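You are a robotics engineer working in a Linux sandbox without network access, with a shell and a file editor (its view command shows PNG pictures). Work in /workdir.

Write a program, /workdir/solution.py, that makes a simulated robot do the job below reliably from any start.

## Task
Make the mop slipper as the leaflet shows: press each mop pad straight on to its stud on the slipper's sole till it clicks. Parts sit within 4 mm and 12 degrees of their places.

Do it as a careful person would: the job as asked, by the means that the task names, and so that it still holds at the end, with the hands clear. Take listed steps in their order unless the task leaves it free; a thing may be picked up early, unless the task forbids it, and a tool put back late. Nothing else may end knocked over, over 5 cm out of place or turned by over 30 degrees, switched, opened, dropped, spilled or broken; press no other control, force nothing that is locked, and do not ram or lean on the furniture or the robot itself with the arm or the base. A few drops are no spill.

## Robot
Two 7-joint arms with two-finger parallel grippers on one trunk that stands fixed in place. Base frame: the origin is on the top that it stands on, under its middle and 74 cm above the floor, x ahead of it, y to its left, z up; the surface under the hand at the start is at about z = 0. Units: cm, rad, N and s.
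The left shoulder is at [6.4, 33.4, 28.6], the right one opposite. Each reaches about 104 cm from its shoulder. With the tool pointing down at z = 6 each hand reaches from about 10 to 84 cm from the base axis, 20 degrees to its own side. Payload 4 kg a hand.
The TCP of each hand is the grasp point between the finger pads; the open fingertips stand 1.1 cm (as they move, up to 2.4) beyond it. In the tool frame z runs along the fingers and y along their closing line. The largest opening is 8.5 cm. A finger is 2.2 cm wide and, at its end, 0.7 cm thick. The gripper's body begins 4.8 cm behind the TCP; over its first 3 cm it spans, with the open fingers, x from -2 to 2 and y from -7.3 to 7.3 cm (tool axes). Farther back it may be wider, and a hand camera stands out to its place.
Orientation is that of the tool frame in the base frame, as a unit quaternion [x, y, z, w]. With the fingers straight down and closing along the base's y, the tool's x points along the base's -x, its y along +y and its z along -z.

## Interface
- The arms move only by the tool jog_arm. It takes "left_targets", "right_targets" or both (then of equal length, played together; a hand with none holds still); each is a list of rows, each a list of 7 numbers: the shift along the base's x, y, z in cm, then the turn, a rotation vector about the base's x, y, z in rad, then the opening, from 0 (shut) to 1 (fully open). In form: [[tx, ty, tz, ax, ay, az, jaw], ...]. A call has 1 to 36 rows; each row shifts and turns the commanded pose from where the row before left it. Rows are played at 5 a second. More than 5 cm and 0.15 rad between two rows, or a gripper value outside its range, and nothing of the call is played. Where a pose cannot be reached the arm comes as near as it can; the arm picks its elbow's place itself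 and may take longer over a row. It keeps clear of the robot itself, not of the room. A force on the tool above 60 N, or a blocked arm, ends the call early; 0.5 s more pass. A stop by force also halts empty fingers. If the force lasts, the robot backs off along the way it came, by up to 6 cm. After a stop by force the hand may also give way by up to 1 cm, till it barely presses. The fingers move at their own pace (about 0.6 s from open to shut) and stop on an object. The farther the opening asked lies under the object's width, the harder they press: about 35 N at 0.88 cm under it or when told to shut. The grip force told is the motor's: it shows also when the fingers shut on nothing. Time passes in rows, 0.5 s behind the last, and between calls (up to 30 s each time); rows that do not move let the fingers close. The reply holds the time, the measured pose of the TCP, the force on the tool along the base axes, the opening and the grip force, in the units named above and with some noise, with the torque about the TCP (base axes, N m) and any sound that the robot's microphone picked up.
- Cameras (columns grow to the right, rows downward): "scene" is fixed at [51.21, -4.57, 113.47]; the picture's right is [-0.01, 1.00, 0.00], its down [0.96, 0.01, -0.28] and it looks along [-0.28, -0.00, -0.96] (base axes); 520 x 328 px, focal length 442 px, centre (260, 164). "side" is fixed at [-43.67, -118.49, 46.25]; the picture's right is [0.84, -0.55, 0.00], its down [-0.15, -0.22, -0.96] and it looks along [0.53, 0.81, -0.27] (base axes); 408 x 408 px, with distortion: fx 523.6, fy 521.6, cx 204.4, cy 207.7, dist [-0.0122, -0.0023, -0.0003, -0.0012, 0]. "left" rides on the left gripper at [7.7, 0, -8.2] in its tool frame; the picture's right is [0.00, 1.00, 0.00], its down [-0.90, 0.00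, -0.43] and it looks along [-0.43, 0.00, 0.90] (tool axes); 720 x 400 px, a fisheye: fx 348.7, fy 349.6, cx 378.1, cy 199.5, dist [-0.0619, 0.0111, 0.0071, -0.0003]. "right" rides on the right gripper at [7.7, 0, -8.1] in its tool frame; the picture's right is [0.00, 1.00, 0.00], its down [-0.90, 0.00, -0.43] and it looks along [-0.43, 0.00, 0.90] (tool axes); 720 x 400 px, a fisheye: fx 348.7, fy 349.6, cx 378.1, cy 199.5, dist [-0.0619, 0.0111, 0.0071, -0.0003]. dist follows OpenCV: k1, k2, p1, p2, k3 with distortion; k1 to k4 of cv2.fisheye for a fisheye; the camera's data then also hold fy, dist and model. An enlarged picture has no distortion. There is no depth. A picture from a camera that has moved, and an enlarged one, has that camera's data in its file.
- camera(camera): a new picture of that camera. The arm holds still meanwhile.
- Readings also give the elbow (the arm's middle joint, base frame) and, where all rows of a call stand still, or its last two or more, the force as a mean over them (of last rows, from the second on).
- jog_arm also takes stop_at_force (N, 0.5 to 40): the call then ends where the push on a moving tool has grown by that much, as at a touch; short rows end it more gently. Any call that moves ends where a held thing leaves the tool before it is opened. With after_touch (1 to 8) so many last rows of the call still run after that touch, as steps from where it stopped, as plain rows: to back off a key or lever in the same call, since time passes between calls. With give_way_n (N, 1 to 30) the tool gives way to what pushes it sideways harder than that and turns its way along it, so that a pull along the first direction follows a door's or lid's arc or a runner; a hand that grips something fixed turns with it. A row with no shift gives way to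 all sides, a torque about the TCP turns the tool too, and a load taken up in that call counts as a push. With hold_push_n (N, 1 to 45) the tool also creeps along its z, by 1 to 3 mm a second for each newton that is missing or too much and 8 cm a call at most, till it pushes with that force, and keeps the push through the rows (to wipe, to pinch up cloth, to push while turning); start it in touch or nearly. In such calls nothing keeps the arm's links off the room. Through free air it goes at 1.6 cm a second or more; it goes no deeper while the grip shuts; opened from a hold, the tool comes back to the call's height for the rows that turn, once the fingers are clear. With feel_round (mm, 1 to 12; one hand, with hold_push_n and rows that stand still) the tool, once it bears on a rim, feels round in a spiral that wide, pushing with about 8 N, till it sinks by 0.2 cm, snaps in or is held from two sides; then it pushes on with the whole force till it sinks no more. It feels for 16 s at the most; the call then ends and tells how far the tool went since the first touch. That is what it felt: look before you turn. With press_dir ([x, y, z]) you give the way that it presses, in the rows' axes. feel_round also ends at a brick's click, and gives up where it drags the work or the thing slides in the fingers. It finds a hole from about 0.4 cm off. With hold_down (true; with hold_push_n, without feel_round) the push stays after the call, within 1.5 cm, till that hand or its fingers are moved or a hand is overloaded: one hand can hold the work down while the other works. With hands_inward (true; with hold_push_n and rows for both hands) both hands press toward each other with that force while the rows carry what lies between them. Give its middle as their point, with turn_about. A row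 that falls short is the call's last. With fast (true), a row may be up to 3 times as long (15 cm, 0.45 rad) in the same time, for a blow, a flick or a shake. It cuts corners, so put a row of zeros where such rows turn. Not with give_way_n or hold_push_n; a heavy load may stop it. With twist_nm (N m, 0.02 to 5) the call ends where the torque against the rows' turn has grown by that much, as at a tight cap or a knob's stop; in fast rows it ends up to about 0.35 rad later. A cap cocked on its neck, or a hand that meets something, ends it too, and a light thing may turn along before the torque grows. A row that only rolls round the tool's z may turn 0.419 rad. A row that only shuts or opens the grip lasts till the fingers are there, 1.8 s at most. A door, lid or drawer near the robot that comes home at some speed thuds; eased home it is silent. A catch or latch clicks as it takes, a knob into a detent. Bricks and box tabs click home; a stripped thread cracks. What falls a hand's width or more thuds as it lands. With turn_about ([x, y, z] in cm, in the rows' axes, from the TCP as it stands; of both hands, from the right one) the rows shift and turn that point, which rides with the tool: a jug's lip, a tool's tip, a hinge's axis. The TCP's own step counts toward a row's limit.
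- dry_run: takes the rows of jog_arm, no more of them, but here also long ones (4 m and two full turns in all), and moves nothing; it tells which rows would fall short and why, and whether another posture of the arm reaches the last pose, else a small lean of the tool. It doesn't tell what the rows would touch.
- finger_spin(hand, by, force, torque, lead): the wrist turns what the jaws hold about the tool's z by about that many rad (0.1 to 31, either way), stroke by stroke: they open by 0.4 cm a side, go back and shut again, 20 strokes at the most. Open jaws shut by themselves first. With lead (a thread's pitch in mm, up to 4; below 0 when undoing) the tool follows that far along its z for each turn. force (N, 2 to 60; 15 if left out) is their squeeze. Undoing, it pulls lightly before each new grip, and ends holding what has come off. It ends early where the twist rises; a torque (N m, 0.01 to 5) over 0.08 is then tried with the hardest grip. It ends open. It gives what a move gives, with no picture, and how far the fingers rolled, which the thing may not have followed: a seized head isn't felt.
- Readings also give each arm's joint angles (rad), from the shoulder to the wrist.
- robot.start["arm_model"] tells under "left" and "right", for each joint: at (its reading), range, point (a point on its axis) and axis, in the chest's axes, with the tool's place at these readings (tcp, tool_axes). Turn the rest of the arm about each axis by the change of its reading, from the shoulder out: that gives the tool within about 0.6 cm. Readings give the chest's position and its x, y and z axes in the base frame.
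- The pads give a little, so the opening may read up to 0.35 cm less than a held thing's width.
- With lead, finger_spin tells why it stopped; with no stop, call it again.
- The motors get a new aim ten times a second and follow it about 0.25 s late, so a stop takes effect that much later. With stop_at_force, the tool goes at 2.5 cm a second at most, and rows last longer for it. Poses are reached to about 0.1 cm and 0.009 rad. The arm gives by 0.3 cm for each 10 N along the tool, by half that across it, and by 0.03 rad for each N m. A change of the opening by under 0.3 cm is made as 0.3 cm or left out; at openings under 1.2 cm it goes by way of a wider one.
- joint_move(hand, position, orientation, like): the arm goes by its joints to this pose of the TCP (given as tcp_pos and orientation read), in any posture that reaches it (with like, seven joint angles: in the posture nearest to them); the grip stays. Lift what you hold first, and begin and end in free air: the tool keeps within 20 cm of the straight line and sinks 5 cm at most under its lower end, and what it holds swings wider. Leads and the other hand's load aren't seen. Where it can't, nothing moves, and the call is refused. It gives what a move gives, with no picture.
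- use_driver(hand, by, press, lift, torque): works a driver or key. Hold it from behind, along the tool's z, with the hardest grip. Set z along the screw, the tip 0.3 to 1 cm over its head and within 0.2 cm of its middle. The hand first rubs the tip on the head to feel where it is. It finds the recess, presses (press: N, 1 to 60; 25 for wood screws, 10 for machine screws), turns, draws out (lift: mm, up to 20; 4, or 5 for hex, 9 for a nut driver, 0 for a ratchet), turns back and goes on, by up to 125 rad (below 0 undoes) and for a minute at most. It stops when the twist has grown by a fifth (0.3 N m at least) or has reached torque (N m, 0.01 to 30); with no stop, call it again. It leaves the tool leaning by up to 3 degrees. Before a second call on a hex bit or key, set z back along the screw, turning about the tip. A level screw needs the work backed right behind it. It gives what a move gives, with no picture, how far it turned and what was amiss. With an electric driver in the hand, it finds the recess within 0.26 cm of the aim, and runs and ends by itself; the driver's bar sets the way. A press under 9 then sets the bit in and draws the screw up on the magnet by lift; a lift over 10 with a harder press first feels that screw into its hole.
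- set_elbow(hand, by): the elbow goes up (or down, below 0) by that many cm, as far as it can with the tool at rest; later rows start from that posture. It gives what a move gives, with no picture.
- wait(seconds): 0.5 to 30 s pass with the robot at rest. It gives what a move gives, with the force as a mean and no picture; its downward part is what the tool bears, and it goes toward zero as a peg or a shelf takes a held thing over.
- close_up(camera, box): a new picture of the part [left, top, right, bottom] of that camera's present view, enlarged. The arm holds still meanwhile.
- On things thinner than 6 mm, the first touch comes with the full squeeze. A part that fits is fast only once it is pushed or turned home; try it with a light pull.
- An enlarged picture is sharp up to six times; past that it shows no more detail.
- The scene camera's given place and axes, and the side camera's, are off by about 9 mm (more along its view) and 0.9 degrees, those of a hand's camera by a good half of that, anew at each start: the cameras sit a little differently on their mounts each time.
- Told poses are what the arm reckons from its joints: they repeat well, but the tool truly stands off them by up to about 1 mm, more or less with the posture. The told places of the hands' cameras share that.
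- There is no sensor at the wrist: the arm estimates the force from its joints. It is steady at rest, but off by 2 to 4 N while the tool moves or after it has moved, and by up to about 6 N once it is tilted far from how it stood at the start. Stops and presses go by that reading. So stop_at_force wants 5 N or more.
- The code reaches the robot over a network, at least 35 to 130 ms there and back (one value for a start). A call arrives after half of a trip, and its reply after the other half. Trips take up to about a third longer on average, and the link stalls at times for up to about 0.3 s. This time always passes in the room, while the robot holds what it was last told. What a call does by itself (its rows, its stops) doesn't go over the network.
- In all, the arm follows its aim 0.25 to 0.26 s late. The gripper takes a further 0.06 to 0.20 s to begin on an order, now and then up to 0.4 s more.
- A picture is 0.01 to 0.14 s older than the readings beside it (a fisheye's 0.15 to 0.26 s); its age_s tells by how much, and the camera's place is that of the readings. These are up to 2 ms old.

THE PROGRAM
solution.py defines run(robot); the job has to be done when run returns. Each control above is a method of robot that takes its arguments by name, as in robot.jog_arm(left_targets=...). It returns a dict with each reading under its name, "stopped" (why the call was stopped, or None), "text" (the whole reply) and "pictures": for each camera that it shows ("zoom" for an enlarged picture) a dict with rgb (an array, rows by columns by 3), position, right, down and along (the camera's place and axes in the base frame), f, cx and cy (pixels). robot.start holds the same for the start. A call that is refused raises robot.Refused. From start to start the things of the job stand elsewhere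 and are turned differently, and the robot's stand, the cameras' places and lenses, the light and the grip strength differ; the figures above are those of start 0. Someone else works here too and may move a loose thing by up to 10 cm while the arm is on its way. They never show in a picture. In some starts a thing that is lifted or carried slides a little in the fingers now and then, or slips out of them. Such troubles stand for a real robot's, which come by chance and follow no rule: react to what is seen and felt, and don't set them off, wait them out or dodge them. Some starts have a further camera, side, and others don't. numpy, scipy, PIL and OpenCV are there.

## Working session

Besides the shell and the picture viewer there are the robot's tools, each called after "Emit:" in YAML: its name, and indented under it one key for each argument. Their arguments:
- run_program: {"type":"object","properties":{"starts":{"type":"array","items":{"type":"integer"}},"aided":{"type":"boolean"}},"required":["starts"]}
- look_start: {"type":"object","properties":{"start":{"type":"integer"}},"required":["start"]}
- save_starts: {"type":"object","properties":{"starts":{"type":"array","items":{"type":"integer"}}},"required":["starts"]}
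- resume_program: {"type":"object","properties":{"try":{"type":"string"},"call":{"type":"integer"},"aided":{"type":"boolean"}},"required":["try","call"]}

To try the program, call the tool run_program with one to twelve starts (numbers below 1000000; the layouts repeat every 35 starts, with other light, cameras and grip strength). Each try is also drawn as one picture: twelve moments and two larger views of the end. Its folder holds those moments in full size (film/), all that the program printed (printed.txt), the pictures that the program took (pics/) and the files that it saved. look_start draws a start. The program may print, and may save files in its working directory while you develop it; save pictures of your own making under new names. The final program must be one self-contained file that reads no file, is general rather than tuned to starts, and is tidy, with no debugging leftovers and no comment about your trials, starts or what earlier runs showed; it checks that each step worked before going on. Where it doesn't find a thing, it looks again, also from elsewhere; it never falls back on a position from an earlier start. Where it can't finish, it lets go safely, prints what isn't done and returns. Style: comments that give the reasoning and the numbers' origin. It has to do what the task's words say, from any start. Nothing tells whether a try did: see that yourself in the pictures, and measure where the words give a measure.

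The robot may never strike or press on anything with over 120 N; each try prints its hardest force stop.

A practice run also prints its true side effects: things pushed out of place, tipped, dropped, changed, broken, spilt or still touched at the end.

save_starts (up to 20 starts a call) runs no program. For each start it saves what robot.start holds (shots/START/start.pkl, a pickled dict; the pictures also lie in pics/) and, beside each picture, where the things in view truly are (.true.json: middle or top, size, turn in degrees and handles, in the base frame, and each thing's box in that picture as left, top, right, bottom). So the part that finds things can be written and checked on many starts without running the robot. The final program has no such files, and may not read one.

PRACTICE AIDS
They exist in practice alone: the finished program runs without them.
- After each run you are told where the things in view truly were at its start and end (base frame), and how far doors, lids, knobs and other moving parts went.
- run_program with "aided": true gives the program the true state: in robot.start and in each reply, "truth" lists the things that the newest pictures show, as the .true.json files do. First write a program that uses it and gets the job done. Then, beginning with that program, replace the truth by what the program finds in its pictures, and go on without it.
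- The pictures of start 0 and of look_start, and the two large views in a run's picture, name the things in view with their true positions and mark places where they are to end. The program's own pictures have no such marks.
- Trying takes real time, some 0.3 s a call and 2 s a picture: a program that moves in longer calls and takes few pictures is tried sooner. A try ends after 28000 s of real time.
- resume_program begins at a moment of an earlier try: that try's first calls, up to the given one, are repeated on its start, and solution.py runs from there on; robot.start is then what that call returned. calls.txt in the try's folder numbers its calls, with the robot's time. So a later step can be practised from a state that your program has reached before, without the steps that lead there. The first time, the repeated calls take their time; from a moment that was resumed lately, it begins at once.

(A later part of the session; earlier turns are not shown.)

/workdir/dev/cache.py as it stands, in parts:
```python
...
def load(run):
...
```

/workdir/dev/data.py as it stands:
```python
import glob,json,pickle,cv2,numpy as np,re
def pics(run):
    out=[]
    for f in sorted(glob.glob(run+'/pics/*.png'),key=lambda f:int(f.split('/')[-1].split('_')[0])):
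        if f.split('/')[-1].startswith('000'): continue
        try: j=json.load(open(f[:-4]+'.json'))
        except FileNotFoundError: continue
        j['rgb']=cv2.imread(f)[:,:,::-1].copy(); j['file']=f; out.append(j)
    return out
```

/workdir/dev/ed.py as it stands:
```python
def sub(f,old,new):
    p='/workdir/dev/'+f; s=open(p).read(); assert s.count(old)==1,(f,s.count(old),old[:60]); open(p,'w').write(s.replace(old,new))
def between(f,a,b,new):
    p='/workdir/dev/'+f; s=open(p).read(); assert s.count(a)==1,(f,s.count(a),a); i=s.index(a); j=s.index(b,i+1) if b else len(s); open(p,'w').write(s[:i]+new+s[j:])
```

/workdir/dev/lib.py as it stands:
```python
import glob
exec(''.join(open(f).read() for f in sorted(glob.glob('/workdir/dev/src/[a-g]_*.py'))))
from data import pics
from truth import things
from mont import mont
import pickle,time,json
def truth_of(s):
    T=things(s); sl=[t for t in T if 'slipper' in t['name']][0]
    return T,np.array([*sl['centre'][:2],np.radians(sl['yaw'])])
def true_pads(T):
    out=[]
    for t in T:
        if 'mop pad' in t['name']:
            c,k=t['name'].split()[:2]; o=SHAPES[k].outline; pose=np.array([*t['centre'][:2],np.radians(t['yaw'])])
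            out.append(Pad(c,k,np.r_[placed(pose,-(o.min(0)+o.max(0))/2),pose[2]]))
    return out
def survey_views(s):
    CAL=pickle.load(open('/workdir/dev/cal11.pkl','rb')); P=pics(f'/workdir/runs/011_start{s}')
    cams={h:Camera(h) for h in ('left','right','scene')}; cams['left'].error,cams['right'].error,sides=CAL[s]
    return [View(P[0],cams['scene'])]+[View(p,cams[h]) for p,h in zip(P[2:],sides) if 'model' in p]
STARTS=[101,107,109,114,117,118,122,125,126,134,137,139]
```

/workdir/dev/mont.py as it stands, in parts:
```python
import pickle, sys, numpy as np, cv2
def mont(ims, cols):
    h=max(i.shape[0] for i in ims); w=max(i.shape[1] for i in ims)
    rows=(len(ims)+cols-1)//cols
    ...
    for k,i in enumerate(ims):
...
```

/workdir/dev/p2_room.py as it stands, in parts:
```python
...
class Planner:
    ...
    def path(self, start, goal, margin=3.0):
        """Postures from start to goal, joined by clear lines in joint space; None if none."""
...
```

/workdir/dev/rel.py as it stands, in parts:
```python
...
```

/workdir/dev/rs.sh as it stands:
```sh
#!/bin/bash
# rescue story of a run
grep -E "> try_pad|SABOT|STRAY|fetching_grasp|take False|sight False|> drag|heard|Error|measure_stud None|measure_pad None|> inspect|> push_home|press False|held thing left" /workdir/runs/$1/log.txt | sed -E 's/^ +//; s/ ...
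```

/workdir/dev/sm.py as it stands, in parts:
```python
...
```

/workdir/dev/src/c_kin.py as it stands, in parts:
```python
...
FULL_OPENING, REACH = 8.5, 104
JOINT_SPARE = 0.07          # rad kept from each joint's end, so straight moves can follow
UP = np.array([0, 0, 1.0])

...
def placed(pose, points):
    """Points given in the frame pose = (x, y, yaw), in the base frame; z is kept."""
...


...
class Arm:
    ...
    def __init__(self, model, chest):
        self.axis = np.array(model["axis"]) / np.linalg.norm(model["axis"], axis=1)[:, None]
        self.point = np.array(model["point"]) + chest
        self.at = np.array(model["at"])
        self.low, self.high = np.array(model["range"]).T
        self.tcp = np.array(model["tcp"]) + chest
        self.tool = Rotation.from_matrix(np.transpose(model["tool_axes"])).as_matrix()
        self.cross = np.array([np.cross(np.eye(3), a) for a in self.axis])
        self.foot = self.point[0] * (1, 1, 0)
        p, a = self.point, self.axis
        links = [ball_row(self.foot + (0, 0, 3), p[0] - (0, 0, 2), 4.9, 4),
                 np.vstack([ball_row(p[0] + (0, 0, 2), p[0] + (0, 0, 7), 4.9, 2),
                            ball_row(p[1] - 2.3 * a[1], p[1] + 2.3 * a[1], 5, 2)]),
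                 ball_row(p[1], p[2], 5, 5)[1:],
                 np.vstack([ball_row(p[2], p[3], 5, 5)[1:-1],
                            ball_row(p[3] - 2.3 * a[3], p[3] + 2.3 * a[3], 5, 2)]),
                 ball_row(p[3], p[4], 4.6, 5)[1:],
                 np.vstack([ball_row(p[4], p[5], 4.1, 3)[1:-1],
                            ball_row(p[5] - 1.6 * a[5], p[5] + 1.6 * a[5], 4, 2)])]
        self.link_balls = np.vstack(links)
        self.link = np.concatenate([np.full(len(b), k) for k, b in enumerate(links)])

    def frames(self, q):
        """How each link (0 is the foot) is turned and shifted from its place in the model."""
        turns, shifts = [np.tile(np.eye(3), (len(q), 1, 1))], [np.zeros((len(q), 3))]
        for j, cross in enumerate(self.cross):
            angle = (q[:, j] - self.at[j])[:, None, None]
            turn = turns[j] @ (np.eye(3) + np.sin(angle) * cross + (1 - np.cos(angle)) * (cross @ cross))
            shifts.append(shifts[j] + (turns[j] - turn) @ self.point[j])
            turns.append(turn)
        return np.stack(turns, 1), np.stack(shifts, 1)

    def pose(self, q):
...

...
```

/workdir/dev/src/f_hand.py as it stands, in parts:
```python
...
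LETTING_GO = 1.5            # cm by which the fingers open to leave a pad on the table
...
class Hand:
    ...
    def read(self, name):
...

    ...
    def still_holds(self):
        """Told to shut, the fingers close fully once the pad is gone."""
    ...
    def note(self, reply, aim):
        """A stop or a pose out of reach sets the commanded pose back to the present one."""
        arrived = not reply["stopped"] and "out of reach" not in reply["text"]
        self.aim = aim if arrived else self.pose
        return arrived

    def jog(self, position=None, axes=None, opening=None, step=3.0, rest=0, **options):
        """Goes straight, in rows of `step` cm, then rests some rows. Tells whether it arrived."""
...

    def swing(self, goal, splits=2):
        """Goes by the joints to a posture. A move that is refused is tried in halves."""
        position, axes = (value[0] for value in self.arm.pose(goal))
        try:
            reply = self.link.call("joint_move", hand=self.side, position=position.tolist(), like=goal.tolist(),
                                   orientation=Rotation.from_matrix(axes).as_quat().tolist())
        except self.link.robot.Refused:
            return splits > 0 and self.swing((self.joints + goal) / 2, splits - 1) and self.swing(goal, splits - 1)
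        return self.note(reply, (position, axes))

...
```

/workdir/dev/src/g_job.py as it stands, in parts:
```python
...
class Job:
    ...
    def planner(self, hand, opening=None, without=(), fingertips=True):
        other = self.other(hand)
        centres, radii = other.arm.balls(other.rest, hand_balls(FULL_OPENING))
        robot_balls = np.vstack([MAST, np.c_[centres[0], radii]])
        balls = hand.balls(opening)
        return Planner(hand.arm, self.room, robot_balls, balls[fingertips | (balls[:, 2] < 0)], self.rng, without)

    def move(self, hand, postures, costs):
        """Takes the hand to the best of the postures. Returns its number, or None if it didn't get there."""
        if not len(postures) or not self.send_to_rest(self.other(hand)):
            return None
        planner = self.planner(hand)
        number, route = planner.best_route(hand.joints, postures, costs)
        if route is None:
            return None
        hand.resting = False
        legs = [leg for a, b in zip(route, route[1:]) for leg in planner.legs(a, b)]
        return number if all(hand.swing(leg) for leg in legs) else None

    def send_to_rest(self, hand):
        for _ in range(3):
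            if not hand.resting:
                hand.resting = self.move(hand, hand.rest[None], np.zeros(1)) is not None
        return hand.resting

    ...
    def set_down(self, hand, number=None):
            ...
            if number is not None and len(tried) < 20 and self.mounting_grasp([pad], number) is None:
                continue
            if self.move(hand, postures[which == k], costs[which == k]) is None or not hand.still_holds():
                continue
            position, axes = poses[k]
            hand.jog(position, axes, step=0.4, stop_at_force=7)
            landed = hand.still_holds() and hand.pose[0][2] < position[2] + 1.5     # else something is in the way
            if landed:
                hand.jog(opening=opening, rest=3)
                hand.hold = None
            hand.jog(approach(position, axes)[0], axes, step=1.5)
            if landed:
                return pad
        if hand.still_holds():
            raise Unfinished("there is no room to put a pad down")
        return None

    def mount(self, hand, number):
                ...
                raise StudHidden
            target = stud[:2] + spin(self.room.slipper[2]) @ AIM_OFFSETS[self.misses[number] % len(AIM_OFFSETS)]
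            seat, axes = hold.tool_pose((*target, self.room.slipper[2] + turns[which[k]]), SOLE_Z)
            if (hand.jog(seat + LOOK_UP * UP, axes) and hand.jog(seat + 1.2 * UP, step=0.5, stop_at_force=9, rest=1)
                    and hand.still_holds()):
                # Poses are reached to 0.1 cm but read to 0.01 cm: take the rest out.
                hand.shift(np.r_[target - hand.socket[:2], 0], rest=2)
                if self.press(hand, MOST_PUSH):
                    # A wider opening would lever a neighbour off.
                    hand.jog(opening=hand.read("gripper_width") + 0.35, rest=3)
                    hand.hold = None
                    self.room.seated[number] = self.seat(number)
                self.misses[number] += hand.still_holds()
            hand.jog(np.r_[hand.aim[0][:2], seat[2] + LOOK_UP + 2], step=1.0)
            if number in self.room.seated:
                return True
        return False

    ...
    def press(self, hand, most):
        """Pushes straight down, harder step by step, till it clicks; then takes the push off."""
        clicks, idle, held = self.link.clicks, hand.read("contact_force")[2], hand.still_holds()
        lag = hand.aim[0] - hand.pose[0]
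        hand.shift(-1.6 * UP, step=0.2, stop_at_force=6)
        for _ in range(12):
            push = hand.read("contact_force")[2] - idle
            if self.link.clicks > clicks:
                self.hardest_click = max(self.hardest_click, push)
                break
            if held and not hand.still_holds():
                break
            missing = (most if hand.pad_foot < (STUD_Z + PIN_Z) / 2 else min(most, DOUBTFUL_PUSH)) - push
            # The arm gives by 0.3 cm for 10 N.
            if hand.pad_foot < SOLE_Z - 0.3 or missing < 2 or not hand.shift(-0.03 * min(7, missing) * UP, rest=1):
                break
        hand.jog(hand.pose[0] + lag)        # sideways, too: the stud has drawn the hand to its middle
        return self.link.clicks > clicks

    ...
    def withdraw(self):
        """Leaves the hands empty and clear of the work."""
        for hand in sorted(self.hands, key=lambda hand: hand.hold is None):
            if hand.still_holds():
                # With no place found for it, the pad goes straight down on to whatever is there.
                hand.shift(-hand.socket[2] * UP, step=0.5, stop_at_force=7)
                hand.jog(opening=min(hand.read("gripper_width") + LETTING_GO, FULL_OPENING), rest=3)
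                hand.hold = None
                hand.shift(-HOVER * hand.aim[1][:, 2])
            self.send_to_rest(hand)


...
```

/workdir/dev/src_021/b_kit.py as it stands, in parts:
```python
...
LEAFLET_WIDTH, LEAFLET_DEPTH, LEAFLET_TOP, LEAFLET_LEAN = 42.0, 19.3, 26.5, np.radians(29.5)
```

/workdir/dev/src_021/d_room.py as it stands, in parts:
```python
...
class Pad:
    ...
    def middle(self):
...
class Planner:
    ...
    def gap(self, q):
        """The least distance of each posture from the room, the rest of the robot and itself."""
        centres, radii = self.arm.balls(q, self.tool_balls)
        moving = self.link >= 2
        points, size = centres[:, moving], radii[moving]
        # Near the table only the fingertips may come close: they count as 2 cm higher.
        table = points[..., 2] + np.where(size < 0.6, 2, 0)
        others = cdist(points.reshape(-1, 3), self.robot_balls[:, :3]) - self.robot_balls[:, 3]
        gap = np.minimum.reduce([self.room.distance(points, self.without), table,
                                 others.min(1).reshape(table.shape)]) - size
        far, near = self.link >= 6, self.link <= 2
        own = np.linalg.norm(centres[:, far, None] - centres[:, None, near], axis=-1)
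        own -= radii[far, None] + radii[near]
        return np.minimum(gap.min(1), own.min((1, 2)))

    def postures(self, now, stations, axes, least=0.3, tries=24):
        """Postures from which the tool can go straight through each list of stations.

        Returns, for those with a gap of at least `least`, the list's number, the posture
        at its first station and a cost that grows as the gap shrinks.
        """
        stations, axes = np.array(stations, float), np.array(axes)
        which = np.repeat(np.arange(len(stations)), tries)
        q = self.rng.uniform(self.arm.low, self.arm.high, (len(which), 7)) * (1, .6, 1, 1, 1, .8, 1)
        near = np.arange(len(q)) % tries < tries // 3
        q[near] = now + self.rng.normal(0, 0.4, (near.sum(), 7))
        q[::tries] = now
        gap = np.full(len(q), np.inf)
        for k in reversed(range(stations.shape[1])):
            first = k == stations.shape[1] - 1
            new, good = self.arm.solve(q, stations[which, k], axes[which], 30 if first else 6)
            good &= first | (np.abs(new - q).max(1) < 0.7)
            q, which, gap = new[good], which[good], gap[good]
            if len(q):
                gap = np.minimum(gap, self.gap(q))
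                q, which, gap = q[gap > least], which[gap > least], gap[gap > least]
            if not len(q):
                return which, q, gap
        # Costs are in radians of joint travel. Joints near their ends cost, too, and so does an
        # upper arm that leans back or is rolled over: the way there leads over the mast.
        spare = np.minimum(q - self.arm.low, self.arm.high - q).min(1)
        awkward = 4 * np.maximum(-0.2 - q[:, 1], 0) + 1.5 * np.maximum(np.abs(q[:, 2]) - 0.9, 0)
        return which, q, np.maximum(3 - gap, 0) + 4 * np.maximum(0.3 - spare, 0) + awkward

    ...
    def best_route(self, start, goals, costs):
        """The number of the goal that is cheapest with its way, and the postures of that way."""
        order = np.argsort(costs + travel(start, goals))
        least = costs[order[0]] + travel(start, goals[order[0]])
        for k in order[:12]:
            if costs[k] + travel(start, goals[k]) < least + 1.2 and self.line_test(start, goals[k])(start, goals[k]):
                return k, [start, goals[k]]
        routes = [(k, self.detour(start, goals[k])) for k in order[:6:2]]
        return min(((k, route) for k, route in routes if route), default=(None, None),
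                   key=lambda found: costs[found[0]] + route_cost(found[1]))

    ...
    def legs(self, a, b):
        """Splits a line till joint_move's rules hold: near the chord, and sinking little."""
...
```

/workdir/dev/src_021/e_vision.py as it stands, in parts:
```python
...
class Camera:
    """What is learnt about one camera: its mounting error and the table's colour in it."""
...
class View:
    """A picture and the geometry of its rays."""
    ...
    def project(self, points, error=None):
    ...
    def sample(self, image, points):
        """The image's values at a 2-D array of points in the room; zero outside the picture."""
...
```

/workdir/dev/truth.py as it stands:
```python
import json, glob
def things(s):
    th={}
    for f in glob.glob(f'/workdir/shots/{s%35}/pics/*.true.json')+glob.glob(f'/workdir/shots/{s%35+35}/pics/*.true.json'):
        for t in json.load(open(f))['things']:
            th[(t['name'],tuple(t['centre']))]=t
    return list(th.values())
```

```bash
cd /workdir/dev; python3 - <<'E'
from ed import *
f='src/g_job.py'
between(f,'''        planner = self.planner(hand)
        number, route''','    def send_to_rest','''        planner, held = self.planner(hand), hand.still_holds()
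        number, route = planner.best_route(hand.joints, postures, costs)
        if route:
            hand.resting = False
            if all(hand.swing(leg) for a, b in zip(route, route[1:]) for leg in planner.legs(a, b)):
                return number
        if hand.still_holds() == held:      # a pad that slips out ends a move, too
            hand.arm.balks += zip(*hand.arm.pose(postures[number]))
        return None

''')
sub('src/d_room.py','default=(None, None),','default=(order[0], None),')
sub('src/d_room.py','''"""The number of the goal that is cheapest with its way, and the postures of that way."""''','''"""The number of the goal that is cheapest with its way, and the postures of that way or None."""''')
sub('src/d_room.py','''        gap = np.full(len(q), np.inf)
        for k in reversed''','''        gap = np.array([-np.inf if self.arm.balks_at(*way) else np.inf for way in zip(stations, axes)])[which]
        for k in reversed''')
sub('src/d_room.py','''        own -= radii[far, None] + radii[near]
''','''        own -= radii[far, None] + radii[near] + ARM_MARGIN
''')
sub(f,'np.c_[centres[0], radii]])','np.c_[centres[0], radii + ARM_MARGIN]])')
sub('src/c_kin.py','UP = np.array','ARM_MARGIN = 0.9            # cm between parts of the arms under which the robot refuses a pose\nUP = np.array')
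sub('src/c_kin.py','''    def frames(self, q):''','''    def balks_at(self, positions, axes):
        """Whether the arm has twice failed to get to such a pose, within 2 cm and 0.3 rad."""
        return sum(cdist([p], positions).min() < 2 and np.trace(a.T @ axes) > 2.9 for p, a in self.balks) >= 2

    def frames(self, q):''')
sub('src/c_kin.py','''for k, b in enumerate(links)])
''','''for k, b in enumerate(links)])
        self.balks = []         # tool poses that the robot didn't get to
''')
sub('src/f_hand.py','''        arrived = not reply["stopped"] and "out of reach" not in reply["text"]
''','''        short = "out of reach" in reply["text"]
        if short:
            self.arm.balks.append(aim)
        arrived = not reply["stopped"] and not short
''')
sub('src/f_hand.py','''    def swing(self, goal''','''    def let_go(self, by):
        """Opens the fingers by so many cm, and again as long as they still squeeze."""
        for _ in range(3):
            self.jog(opening=min(self.read("gripper_width") + by, FULL_OPENING), rest=3)
            if self.read("grasp_force") < 3:
                break
        self.hold = None

    def swing(self, goal''')
sub(f,'''                    # A wider opening would lever a neighbour off.
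                    hand.jog(opening=hand.read("gripper_width") + 0.35, rest=3)
                    hand.hold = None
''','''                    hand.let_go(0.3)        # the gripper's least step; a wider one would lever a neighbour off
''')
sub(f,'''                hand.jog(opening=opening, rest=3)
                hand.hold = None
''','''                hand.let_go(LETTING_GO)
''')
sub(f,'''                hand.jog(opening=min(hand.read("gripper_width") + LETTING_GO, FULL_OPENING), rest=3)
                hand.hold = None
''','''                hand.let_go(LETTING_GO)
''')
sub(f,'''        hand.jog(hand.pose[0] + lag)        # sideways, too: the stud has drawn the hand to its middle
''','''        # Sideways, too: the stud has drawn the hand to its middle. About 2 N stay, so that nothing pulls.
        hand.jog(hand.pose[0] + lag - 0.06 * UP)
''')
E
awk 'length>120{print FILENAME":"FNR": "length}' src/*.py; ./build.sh z_debug.py; (seq 0 34 | OMP_NUM_THREADS=1 xargs -P 4 -n 9 python3 t6.py) 2>&1 | sort -n | grep -E "NONE|Error|c[0-9]"; grep -h "out of reach" ../runs/02[156]*/log.txt | cut -c1-250 | head
```

```text
1798 ../solution.py
5 L(he 23 t0.56 c1.2) l l r l r l l L(to 0 t0.56 c-1.5) 12s
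9 R(he 0 t0.28 c-1.6) L(lo 0 t1.12 c2.1) r r r r l r r 10s
10 l l l r r r r L(sq 23 t0.56 c1.5) l 12s
13 l r l L(sq 90 t0.28 c2.9) R(sq 90 t0.28 c-2.8) l l L(sq 90 t0.28 c-2.8) r 14s
14 R(he 0 t0.28 c-2.6) r l r r l L(sq 90 t0.28 c-1.5) R(sq 90 t0.28 c-2.8) R(to 23 t0.56 c2.9) 15s
18 l L(lo 23 t0.84 c2.4) l l r r l r r 10s
19 l R(lo 0 t0.84 c1.3) l r l r l l l 9s
24 l L(lo 0 t0.84 c0.7) l l r l l l l 7s
```

```bash
cd /workdir; grep -rh -o -E ".{0,120}(out of reach|joints allow).{0,160}" runs/*/printed.txt runs/*/log.txt 2>/dev/null | sed -E 's/[0-9.]+/N/g' | sort | uniq -c | sort -rn | head -8 | cut -c1-330; grep -h -o "stopped[^;']*" runs/02*/log.txt | sed -E 's/[0-9.]+/N/g; s/left hand|right hand//' | sort | uniq -c | sort -rn | head
```

```text
     15 right N [N, -N, N] F [N, -N, -N] M [N, N, N] w N N stop None [] ["right joints allow a turn about the tool's z of: [N, -N]"]
      7 right N [N, -N, N] F [-N, -N, -N] M [N, N, -N] w N N stop None [] ["right joints allow a turn about the tool's z of: [N, -N]"]
      6 changed by as much as was asked; the commanded pose now lies on the row's line, as far along as the tool got [] ["right joints allow a turn about the tool's z of: [N, -N]", "stopped in row N (right hand): the force on the tool changed by as much as was asked; the commanded pose now 
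      5 right N [N, -N, N] F [-N, -N, -N] M [N, N, N] w N N stop None [] ["right joints allow a turn about the tool's z of: [N, -N]"]
      4 right N [N, -N, N] F [-N, -N, N] M [N, N, N] w N N stop None [] ["right joints allow a turn about the tool's z of: [N, -N]"]
      3 right N [N, -N, N] F [N, N, -N] M [N, N, N] w N N stop None [] ["right joints allow a turn about the tool's z of: [N, -N]"]
      3 right N [N, -N, N] F [N, -N, -N] M [N, N, -N] w N N stop None [] ["right joints allow a turn about the tool's z of: [N, -N]"]
      2 right N [N, -N, N] F [-N, N, -N] M [-N, N, N] w N N stop None [] ["right joints allow a turn about the tool's z of: [N, -N]"]
    716 stopped in row N (): the force on the tool changed by as much as was asked
     22 stopped (): the held thing left the tool
     18 stopped in row N (): the held thing left the tool
```

```bash
cd /workdir; grep -rh -o -E ".{0,60}out of reach.{0,200}" runs/*/*.txt 2>/dev/null | sed -E 's/[0-9.]+/N/g' | sort | uniq -c | sort -rn | head -3 | cut -c1-330; cd /tmp && python3 -c "
import sys; sys.path.insert(0,'/workdir'); import solution; print('ok')"
```

```text
      2 N] M [N, N, N] w N N stop None [] ['right hand out of reach, approached as far as the arm can: row N (row N: joint N, N at its end (N is at the shoulder); short by N cm and N rad)', 'the left upper arm leant on something, up to N N', 'hardest press of ba
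      1 ] M [N, N, N] w N N stop None [] ['right hand out of reach, approached as far as the arm can: row N (row N: joint N, N at its end (N is at the shoulder); short by N cm and N rad)', 'the left upper arm leant on something, up to N N', 'hardest press of ba
      1 ] M [N, N, N] w N N stop None [] ['right hand out of reach, approached as far as the arm can: row N (row N: joint N, N at its end (N is at the shoulder); short by N cm and N rad)', 'the left upper arm leant on something, up to N N', 'hardest press of 
ok
```

```bash
cd /workdir; grep -l "leant" runs/0[12]*/log.txt; grep -h -o -E "\[['\"][^]]*\]" runs/02[56]*/log.txt | sed -E 's/[0-9.]+/N/g; s/left hand|right hand//' | sort | uniq -c | sort -rn | cut -c1-150 | head -20
```

```text
    190 ["stopped in row N (): the force on the tool changed by as much as was asked; the commanded pose now lies on the row's line, as far along as t
    152 ['heard: snap']
      9 ['heard: pop']
      8 ['heard: thud', 'stopped (): the held thing left the tool; the commanded pose is now the measured one']
      6 ['stopped in row N (): the held thing left the tool; the commanded pose is now the measured one']
      2 ['stopped (): the held thing left the tool; the commanded pose is now the measured one']
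      1 ['heard: thud']
      1 ['heard: pop', 'stopped in row N (): the held thing left the tool; the commanded pose is now the measured one']
```

Emit:
run_program:
  starts: [215]

```text
start 215: the program ran to its end; ended at 1169 s after 653 calls; force stops 0; side effects: none; picture: runs/027_start215/film.png
truly, at the start (base frame, cm): teal heel mop pad middle [18.2, 42.9, 1.3], turned 153.0 degrees; red long mop pad middle [46.2, 52.4, 1.3], turned 43.0 degrees; teal square mop pad middle [38.7, -28.9, 1.3], turned 135.0 degrees; red square mop pad middle [37.0, 28.3, 1.3], turned 169.0 degrees; red square mop pad middle [16.1, 1.5, 1.3], turned 163.0 degrees; teal square mop pad middle [43.0, 40.1, 1.3], turned 156.0 degrees; teal square mop pad middle [23.3, -17.3, 1.3], turned -78.0 degrees; red square mop pad middle [39.4, -17.4, 1.3], turned -103.0 degrees; red toe mop pad middle [17.2, -32.2, 1.3], turned 153.0 degrees; leaflet middle [57.3, 13.9, 13.3], turned -91.0 degrees; studded slipper middle [28.5, 8.4, 4.9], turned -93.0 degrees; grey denim patch middle [38.6, -57.2, 1.9], turned -113.0 degrees; dark denim patch middle [27.6, -56.3, 1.9], turned -71.0 degrees; grey denim patch middle [16.8, -55.1, 1.9], turned -105.0 degrees
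truly, at the end (base frame, cm): teal heel mop pad middle [29.0, 19.6, 9.5], turned -92.0 degrees; red long mop pad middle [28.7, 14.9, 9.5], turned -93.0 degrees; teal square mop pad middle [30.2, 1.3, 9.5], turned 176.0 degrees; red square mop pad middle [30.4, 5.8, 9.5], turned 87.0 degrees; red square mop pad middle [26.2, 10.6, 9.5], turned 176.0 degrees; teal square mop pad middle [30.7, 10.3, 9.5], turned 86.0 degrees; teal square mop pad middle [25.9, 6.1, 9.5], turned -94.0 degrees; red square mop pad middle [25.7, 1.6, 9.5], turned -94.0 degrees; red toe mop pad middle [28.2, -3.2, 9.5], turned -95.0 degrees
```

```bash
cd /workdir/dev; python3 sm.py 027; python3 rel.py 027 | cut -c1-60; ./rs.sh 027_start215 150
```

```text
027_start215 snap 9 pop 0 thud 2 left 6 miss 0 slides [0.31] sightF 0 takeF 1 stray 11 drag 0 unmeasured 0 setdown 8 search 0 refused 0 nostud 0 Fmax 22.3 after [] 
0 1 z 12.46 0.0 dw 0.33 0.33 []
1 1 z 12.44 0.0 dw 0.25 0.25 []
2 1 z 12.5 0.0 dw 0.3 0.3 []
3 1 z 12.42 0.0 dw 0.25 0.25 []
4 1 z 12.45 0.0 dw 0.25 0.25 []
5 1 z 12.4 0.0 dw 0.25 0.25 []
6 1 z 12.43 0.0 dw 0.3 0.3 []
7 1 z 12.38 0.0 dw 0.3 0.3 []
8 1 z 12.36 0.0 dw 0.28 0.28 []
> try_pad  0
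< fetching_grasp G[left teal heel (18.01 43.04 153.7) b0.23 y[1.0,-0.0,0.0] z[0.0,0.5,-0.8] s0.0 a0.0 FETCH c0.8] 
#61 LEFT
< STRAY 1 4 teal heel y125 MID [22.9,48.9,1.3] TILT 0 None TRUE []
< fetch l y[-1.0,0.0,0.0] z[0.0,0.3,-1.0] s0.0 a0.0 FETCH c-2.8] 
> try_pad  0
< fetching_grasp G[left teal heel y125 y[-1.0,0.0,0.0] z[0.0,0.3,-1.0] s0.0 a0.0 FETCH c-2.8] 
> try_pad  0
#101 LEFT
< STRAY 2 4 teal heel y40 MID [33.4,41.6,1.3] TILT 1 None TRUE []
< fetch l y[1.0,-0.0,0.0] z[0.0,0.0,-1.0] s0.0 a0.0 FETCH c-3.4] 
> try_pad  0
> try_pad  1
#154 LEFT
< STRAY 3 4 red long y-106 MID [42.4,23.9,1.3] TILT 180 None TRUE []
< fetch l y[-1.0,0.0,0.0] z[0.0,0.3,0.9] s0.0 a0.0 FETCH c20.7] 
< STRAY 4 4 red long y31 MID [26.8,53.5,3.9] TILT 101 None TRUE []
< fetch l y[1.0,-0.0,0.0] z[0.0,1.0,0.1] s0.0 a0.0 FETCH c-2.2] 
< STRAY 5 4 red long y-151 MID [30.1,49.8,1.3] TILT 0 None TRUE []
< fetch l y[1.0,-0.0,0.0] z[0.0,0.0,-1.0] s0.0 a0.0 FETCH c-3.6] 
> try_pad  1
> try_pad  2
> try_pad  3
> try_pad  4
< STRAY 6 4 red square y-88 MID [33.0,47.0,1.3] TILT 2 None TRUE []
< fetch l y[-1.0,0.0,0.0] z[0.0,0.0,-1.0] s0.0 a0.0 FETCH c-3.4] 
> try_pad  4
> try_pad  5
> try_pad  6
#400 LEFT
< STRAY 7 4 teal square y151 MID [38.4,-23.8,1.4] TILT 2 None TRUE []
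< fetch r y[1.0,-0.0,0.0] z[0.0,0.0,-1.0] s0.0 a0.0 FETCH c-3.5] 
> try_pad  6
> try_pad  7
#463 LEFT
< STRAY 8 4 red square y99 MID [36.8,-0.4,1.3] TILT 180 None TRUE []
< fetch l y[-1.0,0.0,-0.0] z[-0.0,-0.3,0.9] s0.0 a0.0 FETCH c19.2] 
< STRAY 9 4 red square y-151 MID [32.9,38.9,1.9] TILT 100 None TRUE []
< fetch l y[1.0,-0.0,0.0] z[-0.0,-1.0,-0.2] s0.0 a0.0 FETCH c-0.8] 
< STRAY 10 4 red square y-147 MID [33.0,40.5,1.3] TILT 1 None TRUE []
< fetch l y[-0.0,-1.0,0.0] z[0.3,-0.0,-1.0] s0.0 a0.0 FETCH c-2.6] 
> try_pad  7
> try_pad  8
< fetching_grasp G[left red toe (17.82 -32.42 154.2) b0.25 y[-1.0,0.0,0.0] z[0.0,0.5,-0.8] s0.0 a0.0 FETCH c-1.4] 
> try_pad  8
#583 LEFT
< take False 
< STRAY 11 4 red toe y152 MID [29.6,-24.7,1.3] TILT 2 None TRUE []
< fetch r y[-1.0,0.0,0.0] z[0.0,0.3,-1.0] s0.0 a0.0 FETCH c-2.8] 
> try_pad  8
> inspect 
```

```bash
cd /workdir/dev; cat > t17.py <<'E'
from lib import *
import re
tiles={}
for d in sorted(glob.glob('/workdir/runs/0[12]*_start*')):
    s=int(d.split('start')[1])%35
    if s in tiles or int(d.split('/')[-1][:3])<17: continue
    T,S=truth_of(s); L=min([t for t in T if t['name']=='leaflet'],key=lambda t:np.linalg.norm(t['centre'][:2]-S[:2])); L=np.array([*L['centre'][:2],np.radians(L['yaw'])]); L[:2]=placed(L,[0,-9.65])
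    u,z=np.meshgrid(np.linspace(-21,21,280),np.linspace(26.5,0,200)); P=placed(L,np.dstack([u,z*np.tan(LEAFLET_LEAN),z])); best=(0,None)
    for f in glob.glob(d+'/pics/*.json'):
        p=json.load(open(f))
        if 'position' not in p or 'side' in f: continue
        p['rgb']=np.zeros((2,2,3)); v=View(p,Camera('x')); px=v.project(P[::20,::20]); W,H=(720,400) if p.get('model')=='fisheye' else (2*p['cx'],2*p['cy'])
        ins=((px>0)&(px<(W,H))).all(-1).mean(); sc=ins**4*cv2.contourArea(cv2.convexHull(np.clip(px,0,(W,H)).reshape(-1,2).astype(np.float32)))
        if sc>best[0]: best=(sc,f,v)
    if best[1]:
        t=best[2].sample(cv2.imread(best[1][:-5]+'.png'),P); t=np.clip(t*230/np.percentile(t,80),0,255).astype(np.uint8); cv2.putText(t,str(s),(2,16),0,.6,(255,0,0),2); tiles[s]=t
K=sorted(tiles); print(K); ims=[tiles[k] for k in K]; ims+=[ims[0]*0]*(-len(ims)%6)
cv2.imwrite('v.png',np.vstack([np.hstack(ims[i:i+6]) for i in range(0,len(ims),6)]))
E
python3 t17.py
```

```text
[0, 1, 2, 3, 4, 5, 6, 7, 8, 9, 10, 11, 12, 13, 14, 15, 16, 17, 18, 19, 20, 21, 22, 23, 24, 25, 26, 27, 28, 29, 30, 33]
```

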